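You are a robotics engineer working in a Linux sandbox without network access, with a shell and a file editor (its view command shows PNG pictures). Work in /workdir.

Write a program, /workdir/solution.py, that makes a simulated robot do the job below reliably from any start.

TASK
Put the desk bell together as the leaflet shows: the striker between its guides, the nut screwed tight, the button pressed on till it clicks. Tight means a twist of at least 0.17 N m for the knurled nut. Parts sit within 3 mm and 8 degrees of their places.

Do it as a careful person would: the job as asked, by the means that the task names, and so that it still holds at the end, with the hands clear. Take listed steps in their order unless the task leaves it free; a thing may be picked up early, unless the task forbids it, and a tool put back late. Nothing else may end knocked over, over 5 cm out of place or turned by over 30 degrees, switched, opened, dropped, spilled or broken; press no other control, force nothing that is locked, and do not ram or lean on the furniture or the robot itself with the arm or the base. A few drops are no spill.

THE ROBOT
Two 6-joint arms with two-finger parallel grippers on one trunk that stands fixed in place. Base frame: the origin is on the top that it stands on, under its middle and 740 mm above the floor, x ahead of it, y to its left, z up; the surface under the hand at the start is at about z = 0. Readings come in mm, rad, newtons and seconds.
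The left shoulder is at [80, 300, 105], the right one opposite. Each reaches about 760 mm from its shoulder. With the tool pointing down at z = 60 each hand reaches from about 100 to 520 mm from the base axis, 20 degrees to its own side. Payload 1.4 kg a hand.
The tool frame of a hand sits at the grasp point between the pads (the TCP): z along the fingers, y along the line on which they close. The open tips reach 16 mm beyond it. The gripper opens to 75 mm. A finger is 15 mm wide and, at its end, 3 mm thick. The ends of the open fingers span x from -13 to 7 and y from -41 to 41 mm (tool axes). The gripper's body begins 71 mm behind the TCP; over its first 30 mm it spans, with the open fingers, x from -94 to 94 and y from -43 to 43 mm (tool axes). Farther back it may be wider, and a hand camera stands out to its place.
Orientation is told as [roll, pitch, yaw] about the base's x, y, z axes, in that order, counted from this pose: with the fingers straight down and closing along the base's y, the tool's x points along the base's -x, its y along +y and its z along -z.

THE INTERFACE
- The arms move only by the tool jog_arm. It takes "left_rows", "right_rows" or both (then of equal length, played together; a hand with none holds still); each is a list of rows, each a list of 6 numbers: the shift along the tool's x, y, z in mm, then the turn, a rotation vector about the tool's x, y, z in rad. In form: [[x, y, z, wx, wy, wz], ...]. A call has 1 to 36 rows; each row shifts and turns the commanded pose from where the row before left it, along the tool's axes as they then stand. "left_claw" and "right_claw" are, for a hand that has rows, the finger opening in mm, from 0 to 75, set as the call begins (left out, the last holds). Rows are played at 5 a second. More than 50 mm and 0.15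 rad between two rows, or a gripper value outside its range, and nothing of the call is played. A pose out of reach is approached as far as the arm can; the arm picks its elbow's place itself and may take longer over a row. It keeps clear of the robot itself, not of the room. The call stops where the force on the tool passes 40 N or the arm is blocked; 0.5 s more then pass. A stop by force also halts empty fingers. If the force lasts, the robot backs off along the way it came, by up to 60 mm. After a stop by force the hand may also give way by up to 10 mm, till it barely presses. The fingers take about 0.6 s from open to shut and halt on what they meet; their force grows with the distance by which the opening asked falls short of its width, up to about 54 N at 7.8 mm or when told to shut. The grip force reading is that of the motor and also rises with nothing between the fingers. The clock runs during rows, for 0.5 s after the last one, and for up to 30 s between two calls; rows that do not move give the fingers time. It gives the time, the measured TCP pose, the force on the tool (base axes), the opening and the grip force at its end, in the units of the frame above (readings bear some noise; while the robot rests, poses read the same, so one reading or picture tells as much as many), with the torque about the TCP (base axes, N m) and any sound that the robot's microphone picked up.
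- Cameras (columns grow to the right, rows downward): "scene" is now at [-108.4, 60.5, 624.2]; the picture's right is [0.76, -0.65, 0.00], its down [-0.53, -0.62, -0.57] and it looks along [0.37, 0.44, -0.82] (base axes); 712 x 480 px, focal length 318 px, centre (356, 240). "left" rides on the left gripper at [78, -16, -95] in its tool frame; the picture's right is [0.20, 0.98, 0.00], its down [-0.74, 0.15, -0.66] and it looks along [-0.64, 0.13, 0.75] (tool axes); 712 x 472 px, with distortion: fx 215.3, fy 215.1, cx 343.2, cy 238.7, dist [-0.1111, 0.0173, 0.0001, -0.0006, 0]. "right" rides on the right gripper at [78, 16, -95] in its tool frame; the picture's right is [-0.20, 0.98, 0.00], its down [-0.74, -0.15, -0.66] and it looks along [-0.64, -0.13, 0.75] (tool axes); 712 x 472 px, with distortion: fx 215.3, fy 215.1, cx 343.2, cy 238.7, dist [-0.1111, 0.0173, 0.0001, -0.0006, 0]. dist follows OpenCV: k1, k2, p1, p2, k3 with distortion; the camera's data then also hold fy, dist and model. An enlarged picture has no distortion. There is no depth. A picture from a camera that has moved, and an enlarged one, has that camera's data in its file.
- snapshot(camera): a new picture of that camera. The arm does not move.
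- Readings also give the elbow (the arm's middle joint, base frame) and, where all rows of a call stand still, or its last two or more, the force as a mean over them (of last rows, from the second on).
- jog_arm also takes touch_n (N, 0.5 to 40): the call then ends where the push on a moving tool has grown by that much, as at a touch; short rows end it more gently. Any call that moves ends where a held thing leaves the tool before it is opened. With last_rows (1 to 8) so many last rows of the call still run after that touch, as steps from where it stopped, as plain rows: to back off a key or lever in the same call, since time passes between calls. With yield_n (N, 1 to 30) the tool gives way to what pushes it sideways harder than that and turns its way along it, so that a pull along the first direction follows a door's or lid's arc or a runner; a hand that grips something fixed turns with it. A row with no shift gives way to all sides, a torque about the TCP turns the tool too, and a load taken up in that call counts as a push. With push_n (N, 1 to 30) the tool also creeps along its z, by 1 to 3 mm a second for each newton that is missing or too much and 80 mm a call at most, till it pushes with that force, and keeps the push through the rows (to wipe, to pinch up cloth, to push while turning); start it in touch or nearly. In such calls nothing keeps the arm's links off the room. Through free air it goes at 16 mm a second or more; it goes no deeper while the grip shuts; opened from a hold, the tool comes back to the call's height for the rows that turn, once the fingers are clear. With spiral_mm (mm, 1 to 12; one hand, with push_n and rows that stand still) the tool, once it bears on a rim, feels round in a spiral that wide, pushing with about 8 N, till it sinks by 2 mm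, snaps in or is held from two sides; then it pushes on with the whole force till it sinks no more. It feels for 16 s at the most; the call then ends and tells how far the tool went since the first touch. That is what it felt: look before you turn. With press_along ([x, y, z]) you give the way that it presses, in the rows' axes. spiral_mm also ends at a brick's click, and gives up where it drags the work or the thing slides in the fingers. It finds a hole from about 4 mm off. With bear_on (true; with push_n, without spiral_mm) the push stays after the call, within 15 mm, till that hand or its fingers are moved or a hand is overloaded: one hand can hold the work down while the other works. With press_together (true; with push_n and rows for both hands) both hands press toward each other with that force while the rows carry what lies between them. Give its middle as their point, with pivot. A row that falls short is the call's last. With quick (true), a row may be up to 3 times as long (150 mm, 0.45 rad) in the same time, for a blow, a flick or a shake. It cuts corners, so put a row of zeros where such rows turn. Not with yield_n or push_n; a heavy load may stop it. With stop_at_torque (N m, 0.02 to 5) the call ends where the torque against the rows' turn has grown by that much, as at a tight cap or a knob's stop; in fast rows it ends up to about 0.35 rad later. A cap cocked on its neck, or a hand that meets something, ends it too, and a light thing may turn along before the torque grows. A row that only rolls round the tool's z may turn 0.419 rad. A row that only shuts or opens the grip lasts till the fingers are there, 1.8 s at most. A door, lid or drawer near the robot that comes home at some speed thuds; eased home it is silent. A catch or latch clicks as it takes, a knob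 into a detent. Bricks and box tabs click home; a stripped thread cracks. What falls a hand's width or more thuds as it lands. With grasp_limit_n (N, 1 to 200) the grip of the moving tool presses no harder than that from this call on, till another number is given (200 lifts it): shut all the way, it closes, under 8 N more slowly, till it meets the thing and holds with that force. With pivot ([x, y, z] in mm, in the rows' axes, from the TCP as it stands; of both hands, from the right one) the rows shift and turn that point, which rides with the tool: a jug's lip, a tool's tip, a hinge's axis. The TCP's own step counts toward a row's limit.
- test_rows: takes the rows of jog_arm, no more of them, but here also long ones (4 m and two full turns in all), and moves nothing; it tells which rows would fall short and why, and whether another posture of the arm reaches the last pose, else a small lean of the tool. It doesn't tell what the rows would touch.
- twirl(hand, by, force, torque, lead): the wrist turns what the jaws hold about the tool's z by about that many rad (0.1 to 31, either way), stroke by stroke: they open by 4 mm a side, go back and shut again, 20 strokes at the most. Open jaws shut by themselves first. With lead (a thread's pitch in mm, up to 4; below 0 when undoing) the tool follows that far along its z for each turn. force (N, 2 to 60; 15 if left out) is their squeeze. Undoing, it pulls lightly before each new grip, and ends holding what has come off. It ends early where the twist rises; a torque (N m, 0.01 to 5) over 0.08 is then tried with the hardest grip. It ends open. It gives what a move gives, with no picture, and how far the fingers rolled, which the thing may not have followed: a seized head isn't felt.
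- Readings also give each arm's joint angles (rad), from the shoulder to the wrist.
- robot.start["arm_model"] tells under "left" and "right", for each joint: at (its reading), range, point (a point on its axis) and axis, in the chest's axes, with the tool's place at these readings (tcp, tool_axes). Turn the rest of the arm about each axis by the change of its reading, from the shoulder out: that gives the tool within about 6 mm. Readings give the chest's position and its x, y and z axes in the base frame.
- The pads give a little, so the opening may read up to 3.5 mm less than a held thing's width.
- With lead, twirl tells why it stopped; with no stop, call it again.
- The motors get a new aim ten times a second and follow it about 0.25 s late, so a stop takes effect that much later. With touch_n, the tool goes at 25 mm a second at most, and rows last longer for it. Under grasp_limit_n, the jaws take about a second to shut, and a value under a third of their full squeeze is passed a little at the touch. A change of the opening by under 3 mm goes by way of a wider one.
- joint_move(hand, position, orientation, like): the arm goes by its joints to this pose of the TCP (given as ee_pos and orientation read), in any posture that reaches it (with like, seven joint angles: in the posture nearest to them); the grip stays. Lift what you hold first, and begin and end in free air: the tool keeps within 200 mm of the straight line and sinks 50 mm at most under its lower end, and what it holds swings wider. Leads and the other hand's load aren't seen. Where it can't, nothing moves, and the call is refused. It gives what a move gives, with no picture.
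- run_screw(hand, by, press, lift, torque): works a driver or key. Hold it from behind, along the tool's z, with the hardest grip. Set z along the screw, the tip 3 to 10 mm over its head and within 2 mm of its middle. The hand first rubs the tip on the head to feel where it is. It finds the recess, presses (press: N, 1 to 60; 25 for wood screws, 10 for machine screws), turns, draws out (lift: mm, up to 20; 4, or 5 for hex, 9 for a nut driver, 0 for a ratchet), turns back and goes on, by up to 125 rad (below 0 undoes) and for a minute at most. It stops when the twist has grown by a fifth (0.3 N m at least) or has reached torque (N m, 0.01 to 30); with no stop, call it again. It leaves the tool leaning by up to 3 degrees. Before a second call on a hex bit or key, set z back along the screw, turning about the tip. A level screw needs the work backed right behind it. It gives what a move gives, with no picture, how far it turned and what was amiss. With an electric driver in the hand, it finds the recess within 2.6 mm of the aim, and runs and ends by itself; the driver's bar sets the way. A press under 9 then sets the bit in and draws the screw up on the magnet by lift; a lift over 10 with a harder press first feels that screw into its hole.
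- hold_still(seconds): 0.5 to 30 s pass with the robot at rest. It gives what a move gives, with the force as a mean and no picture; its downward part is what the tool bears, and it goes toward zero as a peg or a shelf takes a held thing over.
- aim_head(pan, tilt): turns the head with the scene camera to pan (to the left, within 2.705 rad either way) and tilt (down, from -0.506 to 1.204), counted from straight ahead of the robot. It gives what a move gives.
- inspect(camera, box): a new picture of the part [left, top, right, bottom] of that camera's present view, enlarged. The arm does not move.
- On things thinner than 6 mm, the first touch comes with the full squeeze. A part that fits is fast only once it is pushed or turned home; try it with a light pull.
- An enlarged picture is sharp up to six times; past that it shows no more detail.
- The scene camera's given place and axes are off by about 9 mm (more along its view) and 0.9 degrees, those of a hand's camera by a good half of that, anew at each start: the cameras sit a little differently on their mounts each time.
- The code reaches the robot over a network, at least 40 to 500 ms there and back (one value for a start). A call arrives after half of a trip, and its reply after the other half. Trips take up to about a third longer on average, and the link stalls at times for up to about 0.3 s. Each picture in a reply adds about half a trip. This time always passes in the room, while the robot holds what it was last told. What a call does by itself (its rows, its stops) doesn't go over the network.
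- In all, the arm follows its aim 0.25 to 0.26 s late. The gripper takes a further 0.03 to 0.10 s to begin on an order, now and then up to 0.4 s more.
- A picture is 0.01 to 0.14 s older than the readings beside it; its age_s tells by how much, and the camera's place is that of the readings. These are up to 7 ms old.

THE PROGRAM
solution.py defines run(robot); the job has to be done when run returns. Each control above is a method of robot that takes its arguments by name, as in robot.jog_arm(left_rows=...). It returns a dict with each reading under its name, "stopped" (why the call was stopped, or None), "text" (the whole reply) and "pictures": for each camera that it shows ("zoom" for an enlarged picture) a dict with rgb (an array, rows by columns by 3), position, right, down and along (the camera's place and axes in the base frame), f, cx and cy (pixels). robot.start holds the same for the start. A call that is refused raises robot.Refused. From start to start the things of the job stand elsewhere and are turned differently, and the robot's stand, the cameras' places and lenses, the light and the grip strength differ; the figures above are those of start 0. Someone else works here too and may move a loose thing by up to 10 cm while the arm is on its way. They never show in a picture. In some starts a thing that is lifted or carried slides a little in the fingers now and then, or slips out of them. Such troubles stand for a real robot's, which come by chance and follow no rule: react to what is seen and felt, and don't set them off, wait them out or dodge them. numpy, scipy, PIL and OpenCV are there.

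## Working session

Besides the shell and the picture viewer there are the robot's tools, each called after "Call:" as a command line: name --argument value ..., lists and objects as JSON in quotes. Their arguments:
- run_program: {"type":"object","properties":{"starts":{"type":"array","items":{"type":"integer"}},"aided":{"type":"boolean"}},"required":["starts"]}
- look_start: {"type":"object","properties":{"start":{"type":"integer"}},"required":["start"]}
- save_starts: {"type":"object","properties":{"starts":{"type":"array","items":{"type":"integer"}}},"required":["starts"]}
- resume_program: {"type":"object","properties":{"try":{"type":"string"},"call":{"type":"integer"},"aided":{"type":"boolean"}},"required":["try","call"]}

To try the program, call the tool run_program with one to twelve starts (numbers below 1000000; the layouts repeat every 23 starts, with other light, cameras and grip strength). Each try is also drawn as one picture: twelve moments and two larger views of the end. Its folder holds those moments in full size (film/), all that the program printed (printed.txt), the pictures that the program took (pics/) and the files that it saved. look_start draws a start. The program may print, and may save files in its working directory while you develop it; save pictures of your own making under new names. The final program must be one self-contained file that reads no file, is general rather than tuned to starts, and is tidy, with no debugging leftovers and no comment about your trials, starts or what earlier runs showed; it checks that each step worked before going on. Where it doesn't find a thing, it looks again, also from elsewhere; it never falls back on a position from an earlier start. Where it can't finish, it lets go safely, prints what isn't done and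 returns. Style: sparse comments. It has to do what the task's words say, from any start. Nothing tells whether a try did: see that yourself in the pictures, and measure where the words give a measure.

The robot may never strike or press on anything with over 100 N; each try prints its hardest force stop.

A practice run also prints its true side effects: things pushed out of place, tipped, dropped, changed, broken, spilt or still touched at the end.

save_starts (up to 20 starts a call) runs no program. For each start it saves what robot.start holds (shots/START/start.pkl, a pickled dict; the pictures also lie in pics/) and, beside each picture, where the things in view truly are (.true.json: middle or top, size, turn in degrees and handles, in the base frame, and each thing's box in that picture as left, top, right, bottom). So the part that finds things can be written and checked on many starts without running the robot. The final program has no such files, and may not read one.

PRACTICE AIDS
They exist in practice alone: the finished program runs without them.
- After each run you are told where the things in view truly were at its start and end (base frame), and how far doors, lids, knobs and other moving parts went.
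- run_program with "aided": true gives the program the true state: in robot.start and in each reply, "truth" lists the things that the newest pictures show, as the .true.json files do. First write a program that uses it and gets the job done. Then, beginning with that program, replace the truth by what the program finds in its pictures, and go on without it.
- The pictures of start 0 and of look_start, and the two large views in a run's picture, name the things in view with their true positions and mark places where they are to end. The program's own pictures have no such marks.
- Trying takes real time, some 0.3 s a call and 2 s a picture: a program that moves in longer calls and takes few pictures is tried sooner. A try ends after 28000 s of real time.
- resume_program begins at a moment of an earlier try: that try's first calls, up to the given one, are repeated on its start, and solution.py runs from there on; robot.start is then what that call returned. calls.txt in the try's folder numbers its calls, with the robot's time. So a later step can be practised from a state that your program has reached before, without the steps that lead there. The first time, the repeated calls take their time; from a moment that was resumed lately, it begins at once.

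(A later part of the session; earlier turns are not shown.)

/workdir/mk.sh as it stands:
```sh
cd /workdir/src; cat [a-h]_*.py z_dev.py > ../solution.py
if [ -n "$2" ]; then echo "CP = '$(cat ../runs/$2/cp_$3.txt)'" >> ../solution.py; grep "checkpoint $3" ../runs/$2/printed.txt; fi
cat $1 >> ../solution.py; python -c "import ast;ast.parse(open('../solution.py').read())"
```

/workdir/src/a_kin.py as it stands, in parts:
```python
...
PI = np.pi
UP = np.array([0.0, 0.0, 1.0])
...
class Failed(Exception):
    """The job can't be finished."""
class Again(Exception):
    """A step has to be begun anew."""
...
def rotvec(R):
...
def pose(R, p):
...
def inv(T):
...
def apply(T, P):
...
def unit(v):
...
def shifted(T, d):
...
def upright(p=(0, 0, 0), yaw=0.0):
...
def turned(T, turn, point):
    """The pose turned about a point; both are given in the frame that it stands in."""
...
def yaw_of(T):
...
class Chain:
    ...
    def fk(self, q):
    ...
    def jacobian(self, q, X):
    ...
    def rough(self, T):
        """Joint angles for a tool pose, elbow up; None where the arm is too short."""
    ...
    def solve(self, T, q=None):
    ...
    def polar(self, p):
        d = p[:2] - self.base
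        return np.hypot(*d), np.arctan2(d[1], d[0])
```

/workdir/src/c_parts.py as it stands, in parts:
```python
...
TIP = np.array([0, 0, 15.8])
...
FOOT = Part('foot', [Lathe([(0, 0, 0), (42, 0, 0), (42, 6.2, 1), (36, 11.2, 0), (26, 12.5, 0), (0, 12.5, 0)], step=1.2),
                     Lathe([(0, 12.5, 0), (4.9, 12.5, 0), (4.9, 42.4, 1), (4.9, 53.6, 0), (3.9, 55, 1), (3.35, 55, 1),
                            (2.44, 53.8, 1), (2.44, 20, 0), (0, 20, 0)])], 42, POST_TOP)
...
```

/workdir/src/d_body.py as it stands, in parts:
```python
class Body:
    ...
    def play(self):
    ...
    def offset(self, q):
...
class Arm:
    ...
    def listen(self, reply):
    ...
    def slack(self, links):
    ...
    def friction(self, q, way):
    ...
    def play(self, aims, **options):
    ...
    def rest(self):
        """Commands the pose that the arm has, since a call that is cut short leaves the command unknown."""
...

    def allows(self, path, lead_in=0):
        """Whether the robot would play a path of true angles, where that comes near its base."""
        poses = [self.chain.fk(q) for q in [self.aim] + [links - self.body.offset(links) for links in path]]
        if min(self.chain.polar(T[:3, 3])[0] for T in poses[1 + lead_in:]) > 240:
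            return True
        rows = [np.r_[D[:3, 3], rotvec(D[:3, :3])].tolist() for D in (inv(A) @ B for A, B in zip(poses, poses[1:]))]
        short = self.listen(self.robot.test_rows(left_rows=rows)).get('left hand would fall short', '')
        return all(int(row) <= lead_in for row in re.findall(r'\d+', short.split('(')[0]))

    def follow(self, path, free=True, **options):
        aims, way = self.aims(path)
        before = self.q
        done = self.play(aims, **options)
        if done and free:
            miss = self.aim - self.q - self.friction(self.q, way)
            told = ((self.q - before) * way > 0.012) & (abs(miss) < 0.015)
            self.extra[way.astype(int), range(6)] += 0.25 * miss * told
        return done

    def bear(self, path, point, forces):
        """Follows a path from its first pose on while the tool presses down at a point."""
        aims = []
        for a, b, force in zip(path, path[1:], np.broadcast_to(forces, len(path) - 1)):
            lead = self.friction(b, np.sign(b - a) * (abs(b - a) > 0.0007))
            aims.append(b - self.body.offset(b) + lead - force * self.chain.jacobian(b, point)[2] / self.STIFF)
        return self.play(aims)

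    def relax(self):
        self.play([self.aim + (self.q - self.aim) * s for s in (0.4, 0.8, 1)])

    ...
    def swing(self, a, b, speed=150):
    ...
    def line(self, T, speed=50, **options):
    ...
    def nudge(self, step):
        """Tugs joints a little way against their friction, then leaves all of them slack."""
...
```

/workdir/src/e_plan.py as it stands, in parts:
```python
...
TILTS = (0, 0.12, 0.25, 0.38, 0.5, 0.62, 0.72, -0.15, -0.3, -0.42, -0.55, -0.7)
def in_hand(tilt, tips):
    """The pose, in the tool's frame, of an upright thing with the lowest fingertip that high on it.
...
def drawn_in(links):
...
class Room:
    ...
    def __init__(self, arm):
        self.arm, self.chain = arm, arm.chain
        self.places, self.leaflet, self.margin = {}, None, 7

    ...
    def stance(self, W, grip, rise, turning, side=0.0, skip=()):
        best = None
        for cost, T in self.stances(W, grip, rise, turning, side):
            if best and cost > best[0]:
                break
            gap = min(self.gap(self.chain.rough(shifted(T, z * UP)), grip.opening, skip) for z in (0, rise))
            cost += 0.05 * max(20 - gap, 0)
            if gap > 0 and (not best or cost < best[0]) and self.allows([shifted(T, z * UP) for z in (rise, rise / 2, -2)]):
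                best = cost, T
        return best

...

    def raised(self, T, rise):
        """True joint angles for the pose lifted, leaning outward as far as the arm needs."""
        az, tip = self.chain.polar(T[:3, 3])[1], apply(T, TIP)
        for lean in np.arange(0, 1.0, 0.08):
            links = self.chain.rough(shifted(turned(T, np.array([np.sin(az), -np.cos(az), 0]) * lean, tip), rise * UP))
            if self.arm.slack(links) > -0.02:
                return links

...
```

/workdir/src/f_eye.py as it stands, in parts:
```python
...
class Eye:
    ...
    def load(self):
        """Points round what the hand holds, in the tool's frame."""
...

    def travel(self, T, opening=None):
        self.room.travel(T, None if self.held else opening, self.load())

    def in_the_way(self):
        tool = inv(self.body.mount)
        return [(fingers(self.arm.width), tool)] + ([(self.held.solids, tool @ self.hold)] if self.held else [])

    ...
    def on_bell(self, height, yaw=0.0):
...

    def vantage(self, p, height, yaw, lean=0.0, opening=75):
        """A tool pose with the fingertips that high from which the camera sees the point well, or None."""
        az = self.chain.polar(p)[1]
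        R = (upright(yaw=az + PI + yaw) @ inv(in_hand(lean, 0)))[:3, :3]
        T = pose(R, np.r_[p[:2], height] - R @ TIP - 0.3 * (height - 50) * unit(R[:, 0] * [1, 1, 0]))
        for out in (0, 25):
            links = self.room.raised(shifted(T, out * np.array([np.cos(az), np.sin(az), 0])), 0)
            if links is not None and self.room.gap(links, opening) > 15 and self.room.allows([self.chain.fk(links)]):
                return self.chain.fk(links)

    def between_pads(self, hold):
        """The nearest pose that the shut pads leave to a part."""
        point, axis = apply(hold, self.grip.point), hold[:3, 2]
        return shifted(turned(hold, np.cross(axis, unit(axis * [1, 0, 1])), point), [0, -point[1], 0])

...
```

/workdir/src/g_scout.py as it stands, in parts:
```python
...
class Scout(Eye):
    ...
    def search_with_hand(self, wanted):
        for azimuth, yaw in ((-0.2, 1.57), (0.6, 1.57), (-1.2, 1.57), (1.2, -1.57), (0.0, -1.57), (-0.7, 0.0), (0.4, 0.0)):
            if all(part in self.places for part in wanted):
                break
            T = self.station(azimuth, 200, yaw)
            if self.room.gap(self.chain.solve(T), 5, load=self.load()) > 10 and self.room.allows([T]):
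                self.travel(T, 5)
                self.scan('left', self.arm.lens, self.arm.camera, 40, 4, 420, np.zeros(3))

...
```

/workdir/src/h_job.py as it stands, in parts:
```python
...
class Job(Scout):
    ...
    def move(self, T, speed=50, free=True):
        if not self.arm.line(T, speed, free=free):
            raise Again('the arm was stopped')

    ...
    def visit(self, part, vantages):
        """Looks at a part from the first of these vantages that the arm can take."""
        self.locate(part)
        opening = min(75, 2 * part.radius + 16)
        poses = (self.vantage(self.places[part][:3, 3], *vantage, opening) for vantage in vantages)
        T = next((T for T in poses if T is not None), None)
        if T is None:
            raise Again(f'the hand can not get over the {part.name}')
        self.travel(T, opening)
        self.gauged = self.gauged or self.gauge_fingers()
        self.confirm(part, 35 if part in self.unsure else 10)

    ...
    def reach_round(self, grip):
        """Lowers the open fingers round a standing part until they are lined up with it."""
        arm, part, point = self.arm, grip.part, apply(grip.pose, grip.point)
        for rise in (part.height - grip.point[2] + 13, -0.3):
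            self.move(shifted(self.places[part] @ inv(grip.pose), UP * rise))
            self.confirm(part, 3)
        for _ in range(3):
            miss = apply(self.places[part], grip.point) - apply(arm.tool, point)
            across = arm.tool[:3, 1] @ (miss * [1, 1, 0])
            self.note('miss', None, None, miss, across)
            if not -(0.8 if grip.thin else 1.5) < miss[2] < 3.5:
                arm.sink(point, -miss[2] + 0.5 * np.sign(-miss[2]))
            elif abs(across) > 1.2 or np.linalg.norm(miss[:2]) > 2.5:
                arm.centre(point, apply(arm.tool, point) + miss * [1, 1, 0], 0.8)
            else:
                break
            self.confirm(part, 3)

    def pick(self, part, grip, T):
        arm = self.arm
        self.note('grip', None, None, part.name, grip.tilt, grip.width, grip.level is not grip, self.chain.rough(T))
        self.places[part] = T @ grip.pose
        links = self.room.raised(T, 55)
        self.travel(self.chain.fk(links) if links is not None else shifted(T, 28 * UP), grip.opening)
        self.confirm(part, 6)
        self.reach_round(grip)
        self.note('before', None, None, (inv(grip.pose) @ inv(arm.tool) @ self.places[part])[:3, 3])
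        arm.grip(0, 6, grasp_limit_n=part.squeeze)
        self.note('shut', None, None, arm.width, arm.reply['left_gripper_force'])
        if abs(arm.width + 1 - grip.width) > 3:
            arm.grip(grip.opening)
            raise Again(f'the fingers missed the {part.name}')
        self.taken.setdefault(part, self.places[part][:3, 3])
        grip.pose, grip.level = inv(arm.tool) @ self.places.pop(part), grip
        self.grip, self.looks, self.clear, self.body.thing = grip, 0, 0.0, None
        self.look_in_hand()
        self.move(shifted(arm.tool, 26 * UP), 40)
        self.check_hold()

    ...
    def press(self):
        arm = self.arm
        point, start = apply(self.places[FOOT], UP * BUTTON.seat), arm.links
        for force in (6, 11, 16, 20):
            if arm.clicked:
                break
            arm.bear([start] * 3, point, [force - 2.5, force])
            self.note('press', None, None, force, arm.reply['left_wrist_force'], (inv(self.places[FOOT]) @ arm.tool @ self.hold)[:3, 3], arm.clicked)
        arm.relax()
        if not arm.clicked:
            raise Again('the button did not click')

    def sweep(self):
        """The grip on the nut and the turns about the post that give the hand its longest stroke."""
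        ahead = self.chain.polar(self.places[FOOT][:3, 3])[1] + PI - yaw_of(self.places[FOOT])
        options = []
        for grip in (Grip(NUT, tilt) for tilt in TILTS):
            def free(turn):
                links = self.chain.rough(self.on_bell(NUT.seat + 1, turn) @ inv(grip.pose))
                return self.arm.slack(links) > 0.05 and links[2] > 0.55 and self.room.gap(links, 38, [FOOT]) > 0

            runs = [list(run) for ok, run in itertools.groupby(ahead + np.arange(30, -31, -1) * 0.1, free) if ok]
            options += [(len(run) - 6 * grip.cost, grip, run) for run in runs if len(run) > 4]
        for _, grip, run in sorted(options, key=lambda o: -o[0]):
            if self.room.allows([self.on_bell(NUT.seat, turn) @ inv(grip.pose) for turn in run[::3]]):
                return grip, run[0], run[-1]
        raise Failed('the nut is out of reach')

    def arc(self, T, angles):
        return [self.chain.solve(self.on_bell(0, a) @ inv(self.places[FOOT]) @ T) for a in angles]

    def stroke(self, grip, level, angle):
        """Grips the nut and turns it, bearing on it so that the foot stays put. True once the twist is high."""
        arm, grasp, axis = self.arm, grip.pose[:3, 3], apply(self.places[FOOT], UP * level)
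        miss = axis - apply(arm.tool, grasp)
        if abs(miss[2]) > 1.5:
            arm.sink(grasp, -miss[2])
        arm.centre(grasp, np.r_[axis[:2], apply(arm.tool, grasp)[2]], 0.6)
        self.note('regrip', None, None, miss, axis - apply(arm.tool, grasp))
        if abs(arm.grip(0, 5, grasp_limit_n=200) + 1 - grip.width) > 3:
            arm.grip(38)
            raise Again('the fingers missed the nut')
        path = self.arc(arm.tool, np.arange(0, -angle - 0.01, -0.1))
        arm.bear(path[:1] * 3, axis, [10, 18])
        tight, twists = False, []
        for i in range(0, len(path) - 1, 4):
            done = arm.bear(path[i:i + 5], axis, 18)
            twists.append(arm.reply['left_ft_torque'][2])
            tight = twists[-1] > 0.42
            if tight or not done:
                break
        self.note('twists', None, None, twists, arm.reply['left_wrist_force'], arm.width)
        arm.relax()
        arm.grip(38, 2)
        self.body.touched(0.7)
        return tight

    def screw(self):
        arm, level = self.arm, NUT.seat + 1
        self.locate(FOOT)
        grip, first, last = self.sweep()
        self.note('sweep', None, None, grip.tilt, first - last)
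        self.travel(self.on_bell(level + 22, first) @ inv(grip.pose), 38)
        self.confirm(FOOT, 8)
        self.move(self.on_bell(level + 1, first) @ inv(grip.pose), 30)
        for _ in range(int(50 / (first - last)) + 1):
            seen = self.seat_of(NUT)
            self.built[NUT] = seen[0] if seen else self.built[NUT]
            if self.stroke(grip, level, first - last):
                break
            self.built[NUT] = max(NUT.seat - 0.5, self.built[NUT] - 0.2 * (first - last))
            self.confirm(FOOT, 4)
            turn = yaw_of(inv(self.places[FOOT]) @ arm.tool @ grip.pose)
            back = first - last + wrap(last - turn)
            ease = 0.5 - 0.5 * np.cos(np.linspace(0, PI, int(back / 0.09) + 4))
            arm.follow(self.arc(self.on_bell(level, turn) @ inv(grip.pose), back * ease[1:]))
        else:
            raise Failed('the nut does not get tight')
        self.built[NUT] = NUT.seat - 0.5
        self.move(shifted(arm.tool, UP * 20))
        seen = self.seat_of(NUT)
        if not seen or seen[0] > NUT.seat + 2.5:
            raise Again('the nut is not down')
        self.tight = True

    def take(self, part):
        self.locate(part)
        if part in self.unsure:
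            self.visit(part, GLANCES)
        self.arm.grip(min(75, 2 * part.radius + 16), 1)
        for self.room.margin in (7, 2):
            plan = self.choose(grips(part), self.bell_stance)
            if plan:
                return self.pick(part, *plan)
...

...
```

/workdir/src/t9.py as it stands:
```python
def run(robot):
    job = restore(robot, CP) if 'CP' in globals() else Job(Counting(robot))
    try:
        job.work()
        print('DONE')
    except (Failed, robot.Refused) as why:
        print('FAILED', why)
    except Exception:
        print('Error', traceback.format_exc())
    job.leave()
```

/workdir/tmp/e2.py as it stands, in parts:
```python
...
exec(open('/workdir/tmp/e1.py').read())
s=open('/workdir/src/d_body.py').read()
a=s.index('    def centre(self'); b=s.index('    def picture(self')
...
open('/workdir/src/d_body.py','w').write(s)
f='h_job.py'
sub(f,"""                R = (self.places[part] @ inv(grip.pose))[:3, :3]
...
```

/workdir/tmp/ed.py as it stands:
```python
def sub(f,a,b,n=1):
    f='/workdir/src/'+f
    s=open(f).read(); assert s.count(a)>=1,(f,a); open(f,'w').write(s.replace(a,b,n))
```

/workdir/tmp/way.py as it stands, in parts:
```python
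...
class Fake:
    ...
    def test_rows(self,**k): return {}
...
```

```bash
cd /workdir && cat > tmp/e3.py <<'EOF'
from ed import sub
def cut(f,a,b,new):
    p='/workdir/src/'+f; s=open(p).read(); i=s.index(a); j=s.index(b,i); open(p,'w').write(s[:i]+new+s[j:])
cut('d_body.py','    def allows(self','    def follow(self','''    def barred(self, aims, lead_in=()):
        """The indices of those aims, 36 at most, that the robot would refuse as too near its own body."""
        poses = [self.chain.fk(q) for q in [self.aim, *lead_in, *aims]]
        if min(self.chain.polar(T[:3, 3])[0] for T in poses[1 + len(lead_in):]) > 240:
            return []
        rows = [np.r_[D[:3, 3], rotvec(D[:3, :3])].tolist() for D in (inv(A) @ B for A, B in zip(poses, poses[1:]))]
        try:
            short = self.listen(self.robot.test_rows(left_rows=rows)).get('left hand would fall short', '')
        except self.robot.Refused:
            return list(range(len(aims)))
        return [int(row) - 1 - len(lead_in) for row in re.findall(r'\\d+', short.split('(')[0]) if int(row) > len(lead_in)]

''')
cut('d_body.py','    def bear(self','    def relax(self','''    def bearing(self, path, point, forces):
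        """The aims for a path, from its first pose on, along which the tool presses down at a point."""
        aims = []
        for a, b, force in zip(path, path[1:], np.broadcast_to(forces, len(path) - 1)):
            lead = self.friction(b, np.sign(b - a) * (abs(b - a) > 0.0007))
            aims.append(b - self.body.offset(b) + lead - force * self.chain.jacobian(b, point)[2] / self.STIFF)
        return aims

''')
cut('e_plan.py','    def allows(self','@@@' if 0 else '    def raised(self','''    def lead_in(self, links):
        return [drawn_in(q) for q in np.linspace(self.arm.links, links, 5)]

    def allows(self, poses):
        """Whether the robot would take these tool poses, even a little nearer to its base."""
        path = [self.chain.rough(shifted(T, -self.margin * self.chain.outward(T[:3, 3]))) for T in poses]
        return all(q is not None for q in path) and not self.arm.barred(self.arm.aims(path)[0], self.lead_in(path[0]))

''')
s=open('/workdir/src/e_plan.py').read()
s=s[:s.index('    def raised(self')]+'''    def raised(self, T, rise, out=0):
        """True joint angles for the pose lifted, leaning outward as far as the arm needs."""
        away, tip = self.chain.outward(T[:3, 3]), apply(T, TIP)
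        shift = rise * UP + away * out * (self.chain.polar(tip)[0] < 220)
        for lean in np.arange(0, 1.0, 0.08):
            links = self.chain.rough(shifted(turned(T, np.cross(away, UP) * lean, tip), shift))
            if self.arm.slack(links) > -0.02:
                return links

    def way(self, B, load):
        """A path from here to the tool pose B: up, across and down."""
        arm = self.arm
        A, a, b = arm.tool, arm.links, self.chain.solve(B)
        low = [apply(T, [TIP, *load])[:, 2].min() for T in (A, B)]
        ends = min(self.gap(q, arm.width, load=load) for q in (a, b))
        best = None
        for height, out, inward in itertools.product((80, 110, 150, 200), (0, 45), (0, 1)):
            high = [self.raised(T, height - z, out) if z < height - 3 else q for T, z, q in zip((A, B), low, (a, b))]
            if any(q is None for q in high):
                continue
            if inward:
                high = [high[0], drawn_in(high[0]), drawn_in(high[1]), high[1]]
            across = np.concatenate([np.linspace(p, q, 2 + int(abs(q - p).max() / 0.07)) for p, q in zip(high, high[1:])])
            dip = min(apply(self.chain.fk(q), [TIP, *load])[:, 2].min() for q in across)
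            legs = [(a + high[0]) / 2, (b + high[-1]) / 2]
            gap = min(min(self.gap(q, arm.width, load=load) for q in across), dip - 66,
                      min(self.gap(q, arm.width, load=load) for q in legs) + 6)
            if best and gap <= best[0]:
                continue
            path = [q for p, r in zip([a] + high, high + [b]) if abs(r - p).max() > 0.003 for q in arm.swing(p, r)] or [b]
            aims = arm.aims(path)[0]
            barred = arm.barred([aims[i] for i in np.unique(np.linspace(0, len(aims) - 1, 36).astype(int))])
            gap -= 4 * len(barred)
            if not best or gap > best[0]:
                best = gap, path
                if gap >= np.clip(ends, 0, 6) and not barred:
                    break
        if not best or best[0] < min(ends, 0) - 8:
            raise Again('no clear way for the arm')
        return best[1]
'''
open('/workdir/src/e_plan.py','w').write(s)
sub('e_plan.py','self.places, self.leaflet, self.margin = {}, None, 7','self.places, self.leaflet, self.margin = {}, None, 4')
sub('e_plan.py','for z in (rise, rise / 2, -2)]','for z in (rise, rise / 2, -1, rise / 2, rise)]')
sub('a_kin.py','''        return np.hypot(*d), np.arctan2(d[1], d[0])
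''','''        return np.hypot(*d), np.arctan2(d[1], d[0])

    def outward(self, p):
        return unit(np.r_[p[:2] - self.base, 0])
''')
cut('f_eye.py','    def travel(self','    def in_the_way','''    def spread(self, opening):
        if not self.held and abs(opening - self.arm.width) > 1.5:
            self.arm.grip(opening, 2)

    def travel(self, T):
        if self.arm.adrift:
            self.arm.rest()
        if not self.arm.follow(self.room.way(T, self.load())) and np.linalg.norm((self.arm.tool - T)[:3, 3]) > 8:
            raise Again('the arm was stopped on its way')

''')
cut('f_eye.py','    def vantage(self','    def between_pads','''    def vantage(self, p, height, yaw, lean):
        """A tool pose with the fingertips that high from which the camera sees the point well, or None."""
        R = (upright(yaw=self.chain.polar(p)[1] + PI + yaw) @ inv(in_hand(lean, 0)))[:3, :3]
        T = pose(R, np.r_[p[:2], height] - R @ TIP - 0.3 * (height - 50) * unit(R[:, 0] * [1, 1, 0]))
        for out in (0, 25, 50):
            links = self.room.raised(T, 0, out)
            if links is not None and self.room.gap(links, self.arm.width) > 15 and self.room.allows([self.chain.fk(links)] * 2):
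                return self.chain.fk(links)

''')
sub('g_scout.py','''            if self.room.gap(self.chain.solve(T), 5, load=self.load()) > 10 and self.room.allows([T]):
                self.travel(T, 5)
''','''            self.spread(5)
            if self.room.gap(self.chain.solve(T), self.arm.width, load=self.load()) > 10 and self.room.allows([T]):
                self.travel(T)
''')
f='h_job.py'
sub(f,'''        opening = min(75, 2 * part.radius + 16)
        poses = (self.vantage(self.places[part][:3, 3], *vantage, opening) for vantage in vantages)
''','''        self.spread(min(75, 2 * part.radius + 16))
        poses = (self.vantage(self.places[part][:3, 3], *vantage) for vantage in vantages)
''')
sub(f,'self.travel(T, opening)','self.travel(T)')
sub(f,'''        links = self.room.raised(T, 55)
        self.travel(self.chain.fk(links) if links is not None else shifted(T, 28 * UP), grip.opening)
''','''        self.spread(grip.opening)
        self.travel(shifted(T, 28 * UP))
''')
sub(f,'for rise in (part.height - grip.point[2] + 13, -0.3):','for rise in (min(part.height - grip.point[2] + 10, 22), -0.3):')
sub(f,'''        if not self.arm.line(T, speed, free=free):
''','''        if not self.arm.line(T, speed, free=free) and np.linalg.norm((self.arm.tool - T)[:3, 3]) > 5:
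''')
sub(f,'arm.bear([start] * 3, point, [force - 2.5, force])','arm.play(arm.bearing([start] * 3, point, [force - 2.5, force]))')
sub(f,'''        self.arm.grip(min(75, 2 * part.radius + 16), 1)
        for self.room.margin in (7, 2):''','''        self.spread(min(75, 2 * part.radius + 16))
        for self.room.margin in (4, 0):''')
cut(f,'    def sweep(self','    def arc(self','''    def sweep(self):
        """The grip on the nut and the turns about the post that give the hand its longest stroke."""
        arm, axis, best = self.arm, apply(self.places[FOOT], UP * NUT.seat), (0, None)
        turns = self.chain.polar(axis)[1] + PI - yaw_of(self.places[FOOT]) + np.arange(15, -16, -1) * 0.2
        for grip in sorted((Grip(NUT, tilt) for tilt in TILTS), key=lambda grip: grip.cost):
            path = {turn: self.chain.rough(self.on_bell(NUT.seat + 1, turn) @ inv(grip.pose)) for turn in turns}
            free = [t for t, q in path.items() if arm.slack(q) > 0.03 and q[2] > 0.55 and self.room.gap(q, 38, [FOOT]) > 0]
            if len(free) - 3 * grip.cost > best[0]:
                aims = arm.bearing([path[t] for t in free[:1] + free], axis, 24)
                free = np.delete(free, arm.barred(aims, self.room.lead_in(aims[0])))
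                for run in (list(run) for ok, run in itertools.groupby(turns, lambda t: t in free) if ok):
                    if len(run) > 2 and len(run) - 3 * grip.cost > best[0]:
                        best = len(run) - 3 * grip.cost, (grip, run[0], run[-1])
        if not best[1]:
            raise Failed('the nut is out of reach')
        return best[1]

''')
cut(f,'        path = self.arc(arm.tool, np.arange(0','        self.note(\'twists\'','''        aims = arm.bearing(self.arc(arm.tool, np.r_[0, 0, np.arange(0, -angle - 0.01, -0.1)]), axis, 18)
        twists, rows, done = [], 2, True
        while aims and done and not tight:
            done, aims = arm.play(aims[:rows]), aims[rows:]
            twist = arm.reply['left_ft_torque'][2]
            twists.append(twist)
            tight, rows = twist > 0.42, 1 if twist > 0.19 else 3 if self.built[NUT] < NUT.seat + 1.5 else 9
''')
sub(f,'''        aims = arm.bearing(self.arc(arm.tool, np.r_[0, 0, np.arange(0, -angle - 0.01, -0.1)]), axis, 18)
        twists, rows, done = [], 2, True
''','''        path = self.arc(arm.tool, np.r_[0, 0, np.arange(0, -angle - 0.01, -0.1)])
        aims = arm.bearing(path, axis, np.r_[10, np.full(len(path) - 2, 18)])
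        twists, rows, done, tight = [], 2, True, False
''')
sub(f,'''        grip, first, last = self.sweep()
        self.note('sweep', None, None, grip.tilt, first - last)
        self.travel(self.on_bell(level + 22, first) @ inv(grip.pose), 38)
''','''        self.spread(38)
        grip, first, last = self.sweep()
        self.note('sweep', None, None, grip.tilt, first - last)
        self.travel(self.on_bell(level + 22, first) @ inv(grip.pose))
''')
sub(f,'''            arm.follow(self.arc(self.on_bell(level, turn) @ inv(grip.pose), back * ease[1:]))
''','''            arm.follow(self.arc(self.on_bell(level, turn) @ inv(grip.pose), back * ease[1:]))
            arm.nudge(np.zeros(6))
''')
EOF
./py tmp/e3.py && grep -n "\.bear(\|room\.travel\|arm\.allows" src/[a-h]_*.py; sh mk.sh t9.py 040_start8 beforebutton; sed -n '/def stroke/,/def take/p' src/h_job.py
```

```text
checkpoint beforebutton after call 530
    def stroke(self, grip, level, angle):
        """Grips the nut and turns it, bearing on it so that the foot stays put. True once the twist is high."""
        arm, grasp, axis = self.arm, grip.pose[:3, 3], apply(self.places[FOOT], UP * level)
        miss = axis - apply(arm.tool, grasp)
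        if abs(miss[2]) > 1.5:
            arm.sink(grasp, -miss[2])
        arm.centre(grasp, np.r_[axis[:2], apply(arm.tool, grasp)[2]], 0.6)
        self.note('regrip', None, None, miss, axis - apply(arm.tool, grasp))
        if abs(arm.grip(0, 5, grasp_limit_n=200) + 1 - grip.width) > 3:
            arm.grip(38)
            raise Again('the fingers missed the nut')
        path = self.arc(arm.tool, np.r_[0, 0, np.arange(0, -angle - 0.01, -0.1)])
        aims = arm.bearing(path, axis, np.r_[10, np.full(len(path) - 2, 18)])
        twists, rows, done, tight = [], 2, True, False
        while aims and done and not tight:
            done, aims = arm.play(aims[:rows]), aims[rows:]
            twist = arm.reply['left_ft_torque'][2]
            twists.append(twist)
            tight, rows = twist > 0.42, 1 if twist > 0.19 else 3 if self.built[NUT] < NUT.seat + 1.5 else 9
        self.note('twists', None, None, twists, arm.reply['left_wrist_force'], arm.width)
        arm.relax()
        arm.grip(38, 2)
        self.body.touched(0.7)
        return tight

    def screw(self):
        arm, level = self.arm, NUT.seat + 1
        self.locate(FOOT)
        self.spread(38)
        grip, first, last = self.sweep()
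        self.note('sweep', None, None, grip.tilt, first - last)
        self.travel(self.on_bell(level + 22, first) @ inv(grip.pose))
        self.confirm(FOOT, 8)
        self.move(self.on_bell(level + 1, first) @ inv(grip.pose), 30)
        for _ in range(int(50 / (first - last)) + 1):
            seen = self.seat_of(NUT)
            self.built[NUT] = seen[0] if seen else self.built[NUT]
            if self.stroke(grip, level, first - last):
                break
            self.built[NUT] = max(NUT.seat - 0.5, self.built[NUT] - 0.2 * (first - last))
            self.confirm(FOOT, 4)
            turn = yaw_of(inv(self.places[FOOT]) @ arm.tool @ grip.pose)
            back = first - last + wrap(last - turn)
            ease = 0.5 - 0.5 * np.cos(np.linspace(0, PI, int(back / 0.09) + 4))
            arm.follow(self.arc(self.on_bell(level, turn) @ inv(grip.pose), back * ease[1:]))
            arm.nudge(np.zeros(6))
        else:
            raise Failed('the nut does not get tight')
        self.built[NUT] = NUT.seat - 0.5
        self.move(shifted(arm.tool, UP * 20))
        seen = self.seat_of(NUT)
        if not seen or seen[0] > NUT.seat + 2.5:
            raise Again('the nut is not down')
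        self.tight = True

    def take(self, part):
```

```bash
cd /workdir && cat > tmp/e3.py <<'EOF'
from ed import sub
f='h_job.py'
sub(f,'''        twists, rows, done, tight = [], 2, True, False
''','''        twists, rows, done, tight = [0], 2, True, False
''')
sub(f,'''            twist = arm.reply['left_ft_torque'][2]
            twists.append(twist)
            tight, rows = twist > 0.42, 1 if twist > 0.19 else 3 if self.built[NUT] < NUT.seat + 1.5 else 9
''','''            twists.append(arm.reply['left_ft_torque'][2])
            tight = twists[-1] > 0.42 or min(twists[-3:]) > 0.32
            rows = 1 if twists[-1] > 0.19 else 3 if self.built[NUT] < NUT.seat + 1.5 else 9
''')
EOF
./py tmp/e3.py; sh mk.sh t9.py
```

```text
(no output)
```

Call:
run_program --starts '[8,14]'

```text
start 8: the program ran to its end; ended at 576 s after 385 calls; force stops 0; side effects: none; picture: runs/045_start8/film.png
truly, at the start (base frame, mm): bell foot middle [221.0, 127.0, 28.0], turned 98.0 degrees; bell striker middle [299.0, 369.0, 8.0], turned 177.0 degrees; bell spacer middle [363.0, 449.0, 11.0], turned -25.0 degrees; fibre washer middle [310.0, 279.0, 16.0], turned -153.0 degrees; bell gong middle [148.0, 241.0, 14.0], turned 55.0 degrees; bell plunger middle [398.0, 325.0, 36.0], turned -153.0 degrees; knurled nut middle [115.0, 70.0, 5.0], turned 23.0 degrees; bell button middle [-8.0, 249.0, 6.0], turned -35.0 degrees; bell parts board middle [354.0, 302.0, 13.0], turned -153.0 degrees; bell leaflet middle [357.0, -45.0, 133.0], turned -147.0 degrees
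truly, at the end (base frame, mm): bell foot middle [221.0, 128.0, 28.0], turned 98.0 degrees; bell striker middle [220.0, 136.0, 21.0], turned 98.0 degrees; bell spacer middle [221.0, 128.0, 28.0], turned 174.0 degrees; fibre washer middle [221.0, 128.0, 41.0], turned -110.0 degrees; bell gong middle [325.0, 376.0, 14.0], turned 63.0 degrees; bell plunger middle [398.0, 325.0, 36.0], turned -153.0 degrees; knurled nut middle [115.0, 70.0, 5.0], turned 23.0 degrees; bell button middle [-8.0, 249.0, 6.0], turned -35.0 degrees; bell parts board middle [354.0, 302.0, 13.0], turned -153.0 degrees; bell leaflet middle [357.0, -45.0, 133.0], turned -147.0 degrees
ot 0.821 True [225.62 126.44   0.34] 97.441 moved [0.04 0.27 0.01] sur 4.107 scale 1.000
 433.9 aside [6.52 3.74] gap 3.718 lean [-0.62 -0.53]
 455.4 centred [5.6  7.06]
 455.4 [101] held gong 0.863 d [0.02 0.   0.04] [-0.05  0.15 -0.  ] y -0.063 scale 1.000
 455.4 [102] foot 0.712 True [225.5  126.49   0.36] 97.441 moved [-0.12  0.05  0.01] sur 6.177 scale 1.004
 455.4 aside [5.27 6.3 ] gap 84.339 lean [-32.59 -11.67]
 465.2 centred [10.78 32.7 ]
 465.2 [103] held gong 0.815 d [-0.03 -0.01 -0.09] [-0.04 -0.18 -0.  ] y -0.047 scale 0.999
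 465.2 [104] foot 0.527 True [225.59 126.38   0.37] 97.441 moved [ 0.08 -0.11  0.01] sur 2.129 scale 1.001
 465.2 aside [10.98 32.29] gap 148.030 lean [-46.84 -11.61]
 465.2 centred [10.98 32.29]
 465.2 [105] held gong 0.829 d [-0.02  0.   -0.07] [-0.   -0.01 -0.  ] y -0.051 scale 0.999
 465.2 [106] foot 0.512 True [225.62 126.35   0.37] 97.441 moved [ 0.04 -0.04  0.  ] sur 0.703 scale 1.000
 465.2 aside [11.02 32.33] gap 148.013 lean [-46.85 -11.6 ]
 465.2 centred [11.02 32.33]
 465.2 [107] held gong 0.819 d [-0.02  0.   -0.05] [ 0.01 -0.01 -0.  ] y -0.053 scale 1.000
 465.2 [108] foot 0.502 True [225.67 126.29   0.37] 97.441 moved [ 0.04 -0.05  0.  ] sur 0.954 scale 0.999
 465.2 aside [11.07 32.37] gap 148.037 lean [-46.86 -11.61]
 465.2 centred [11.07 32.37]
 489.7 [109] held gong 0.885 d [-0.    0.01  0.09] [ 0.03  0.04 -0.  ] y -0.065 scale 1.001
 489.7 [110] foot 0.795 True [225.64 126.35   0.38] 97.441 moved [-0.02  0.06  0.01] sur 2.637 scale 1.001
 489.7 aside [6.3  2.28] gap 3.890 lean [-0.48 -0.97]
 511.6 centred [4.51 5.69]
 511.6 [111] held gong 0.802 d [0.02 0.01 0.03] [-0.02  0.13 -0.  ] y -0.069 scale 1.000
 511.6 [112] foot 0.653 False [225.64 126.35   0.38] 97.441 moved [0. 0. 0.] sur 37.500 scale 1.023
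 511.6 [113] foot 0.711 False [225.64 126.35   0.38] 97.441 moved [0. 0. 0.] sur 276.954 scale 1.066
 511.6 AGAIN the foot is not where it was
 541.7 [114] leaflet 0.618 [356.48 -38.48]
 541.7 found scene foot 0.788 [221.57 131.81   0.  ] 0.003
 541.7 AGAIN the hand can not get over the foot
 541.7 AGAIN the hand can not get over the foot
 541.7 AGAIN the hand can not get over the foot
 541.7 AGAIN the hand can not get over the foot
 541.7 AGAIN the hand can not get over the foot
 541.7 AGAIN the hand can not get over the foot
 541.7 AGAIN the hand can not get over the foot
FAILED the hand can not get over the foot
 564.9 [115] held gong 0.814 d [-0.03  0.03 -0.01] [ 0.07 -0.04 -0.  ] y -0.093 scale 1.000

start 14: the program ran to its end; ended at 2878 s after 2034 calls; force stops 0; side effects: none; picture: runs/045_start14/film.png
truly, at the start (base frame, mm): bell foot middle [112.0, 118.0, 28.0], turned -159.0 degrees; bell striker middle [1.0, 240.0, 8.0], turned 149.0 degrees; bell spacer middle [103.0, 468.0, 11.0], turned 17.0 degrees; fibre washer middle [244.0, 266.0, 16.0], turned -74.0 degrees; bell gong middle [224.0, 23.0, 14.0], turned 39.0 degrees; bell plunger middle [217.0, 362.0, 36.0], turned -74.0 degrees; knurled nut middle [143.0, 23.0, 5.0], turned 119.0 degrees; bell button middle [101.0, -37.0, 6.0], turned 113.0 degrees; bell leaflet middle [436.0, 237.0, 133.0], turned -101.0 degrees; bell parts board middle [230.0, 315.0, 13.0], turned -74.0 degrees; printer hood middle [215.0, -550.0, 40.0], turned -90.0 degrees; ribbon cassette middle [95.0, -540.0, 14.0], turned -90.0 degrees
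truly, at the end (base frame, mm): bell foot middle [111.0, 119.0, 28.0], turned -159.0 degrees; fibre washer middle [111.0, 118.0, 41.0], turned 113.0 degrees; bell gong middle [111.0, 118.0, 31.0], turned 112.0 degrees; bell plunger middle [136.0, 14.0, 4.0], turned 159.0 degrees; knurled nut middle [111.0, 119.0, 50.0], turned -24.0 degrees; bell button middle [101.0, -37.0, 6.0], turned 113.0 degrees; printer hood middle [215.0, -550.0, 40.0], turned -90.0 degrees; bell parts board middle [233.0, 315.0, 13.0], turned -76.0 degrees; bell leaflet middle [436.0, 237.0, 133.0], turned -101.0 degrees
09  0.14 -0.  ] y -0.005 scale 1.007
2803.1 [490] foot 0.683 True [105.32 121.03   0.45] -158.853 moved [ 0.01 -0.02  0.  ] sur 2.562 scale 0.997
2803.1 aside [ 8.05 -2.19] gap 106.183 lean [-13.02  30.33]
2803.1 centred [ 8.05 -2.19]
2803.1 AGAIN the plunger did not go on
2808.3 [491] held plunger 0.673 d [-0.09  0.02 -0.14] [-0.16  0.09  0.  ] y 0.041 scale 0.999
2808.3 [492] foot 0.680 True [105.33 121.03   0.45] -158.853 moved [ 0.01 -0.   -0.  ] sur 1.417 scale 0.999
2811.5 [493] held plunger 0.643 d [-0.61 -0.02 -0.75] [ 0.05 -0.2   0.  ] y 0.047 scale 0.993
2811.5 [494] held plunger 0.638 d [0.4  0.05 0.46] [0.09 0.12 0.  ] y -0.020 scale 1.005
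2811.5 [495] held plunger wide 0.704 d [0.06 0.03 0.05] [ 0.05  0.07 -0.  ] y -0.001 scale 1.001
2811.5 [496] foot 0.690 True [105.32 121.05   0.45] -158.853 moved [-0.01  0.02 -0.01] sur 6.606 scale 0.999
2811.5 aside [ 1.54 -5.11] gap 3.863 lean [ 0.14 -0.13]
2832.3 centred [2.93 0.83]
2832.3 [497] held plunger 0.839 d [-0.01 -0.09 -0.03] [ 0.04 -0.07  0.  ] y 0.090 scale 1.000
2832.3 [498] foot 0.684 True [105.32 121.05   0.45] -158.853 moved [0. 0. 0.] sur 1.028 scale 1.002
2832.3 aside [3.19 1.22] gap 42.137 lean [-5.48 12.84]
2851.3 centred [ 6.34 -0.9 ]
2851.3 [499] held plunger 0.835 d [0.18 0.11 0.31] [-0.08 -0.04 -0.  ] y -0.023 scale 1.003
2851.3 [500] foot 0.686 True [105.33 121.04   0.45] -158.853 moved [ 0.   -0.01  0.  ] sur 3.997 scale 0.997
2851.3 aside [ 6.79 -0.14] gap 93.433 lean [-9.96 27.54]
2858.0 centred [ 6.43 -1.19]
2858.0 [501] held plunger 0.805 d [0.66 0.08 0.86] [0.07 0.08 0.  ] y -0.075 scale 1.009
2858.0 [502] foot 0.678 True [105.34 121.02   0.45] -158.853 moved [ 0.01 -0.02  0.  ] sur 2.706 scale 0.997
2858.0 aside [ 6.45 -1.4 ] gap 108.673 lean [-12.88  31.32]
2858.0 centred [ 6.45 -1.4 ]
2858.0 [503] held plunger 0.824 d [0.58 0.09 0.74] [-0.01  0.1  -0.  ] y -0.085 scale 1.008
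2858.0 [504] foot 0.679 True [105.35 121.     0.45] -158.853 moved [ 0.01 -0.02  0.  ] sur 2.550 scale 0.997
2858.0 aside [ 6.51 -1.44] gap 108.905 lean [-12.78  31.33]
2858.0 centred [ 6.51 -1.44]
REACH ['left hand out of reach, approached as far as the arm can: row 1 (row 1: joint 4 at its end (1 is at the shoulder); short by 6.0 mm and 0.035 rad)']
2861.2 AGAIN the arm was stopped
FAILED the arm was stopped
2867.5 [505] held plunger 0.568 d [-0.08 -0.03 -0.25] [ 0.05 -0.07  0.  ] y 0.015 scale 0.998
2867.5 [506] held plunger wide 0.564 d [-0.18 -0.05 -0.32] [ 0.15 -0.2   0.  ] y 0.030 scale 0.997
```

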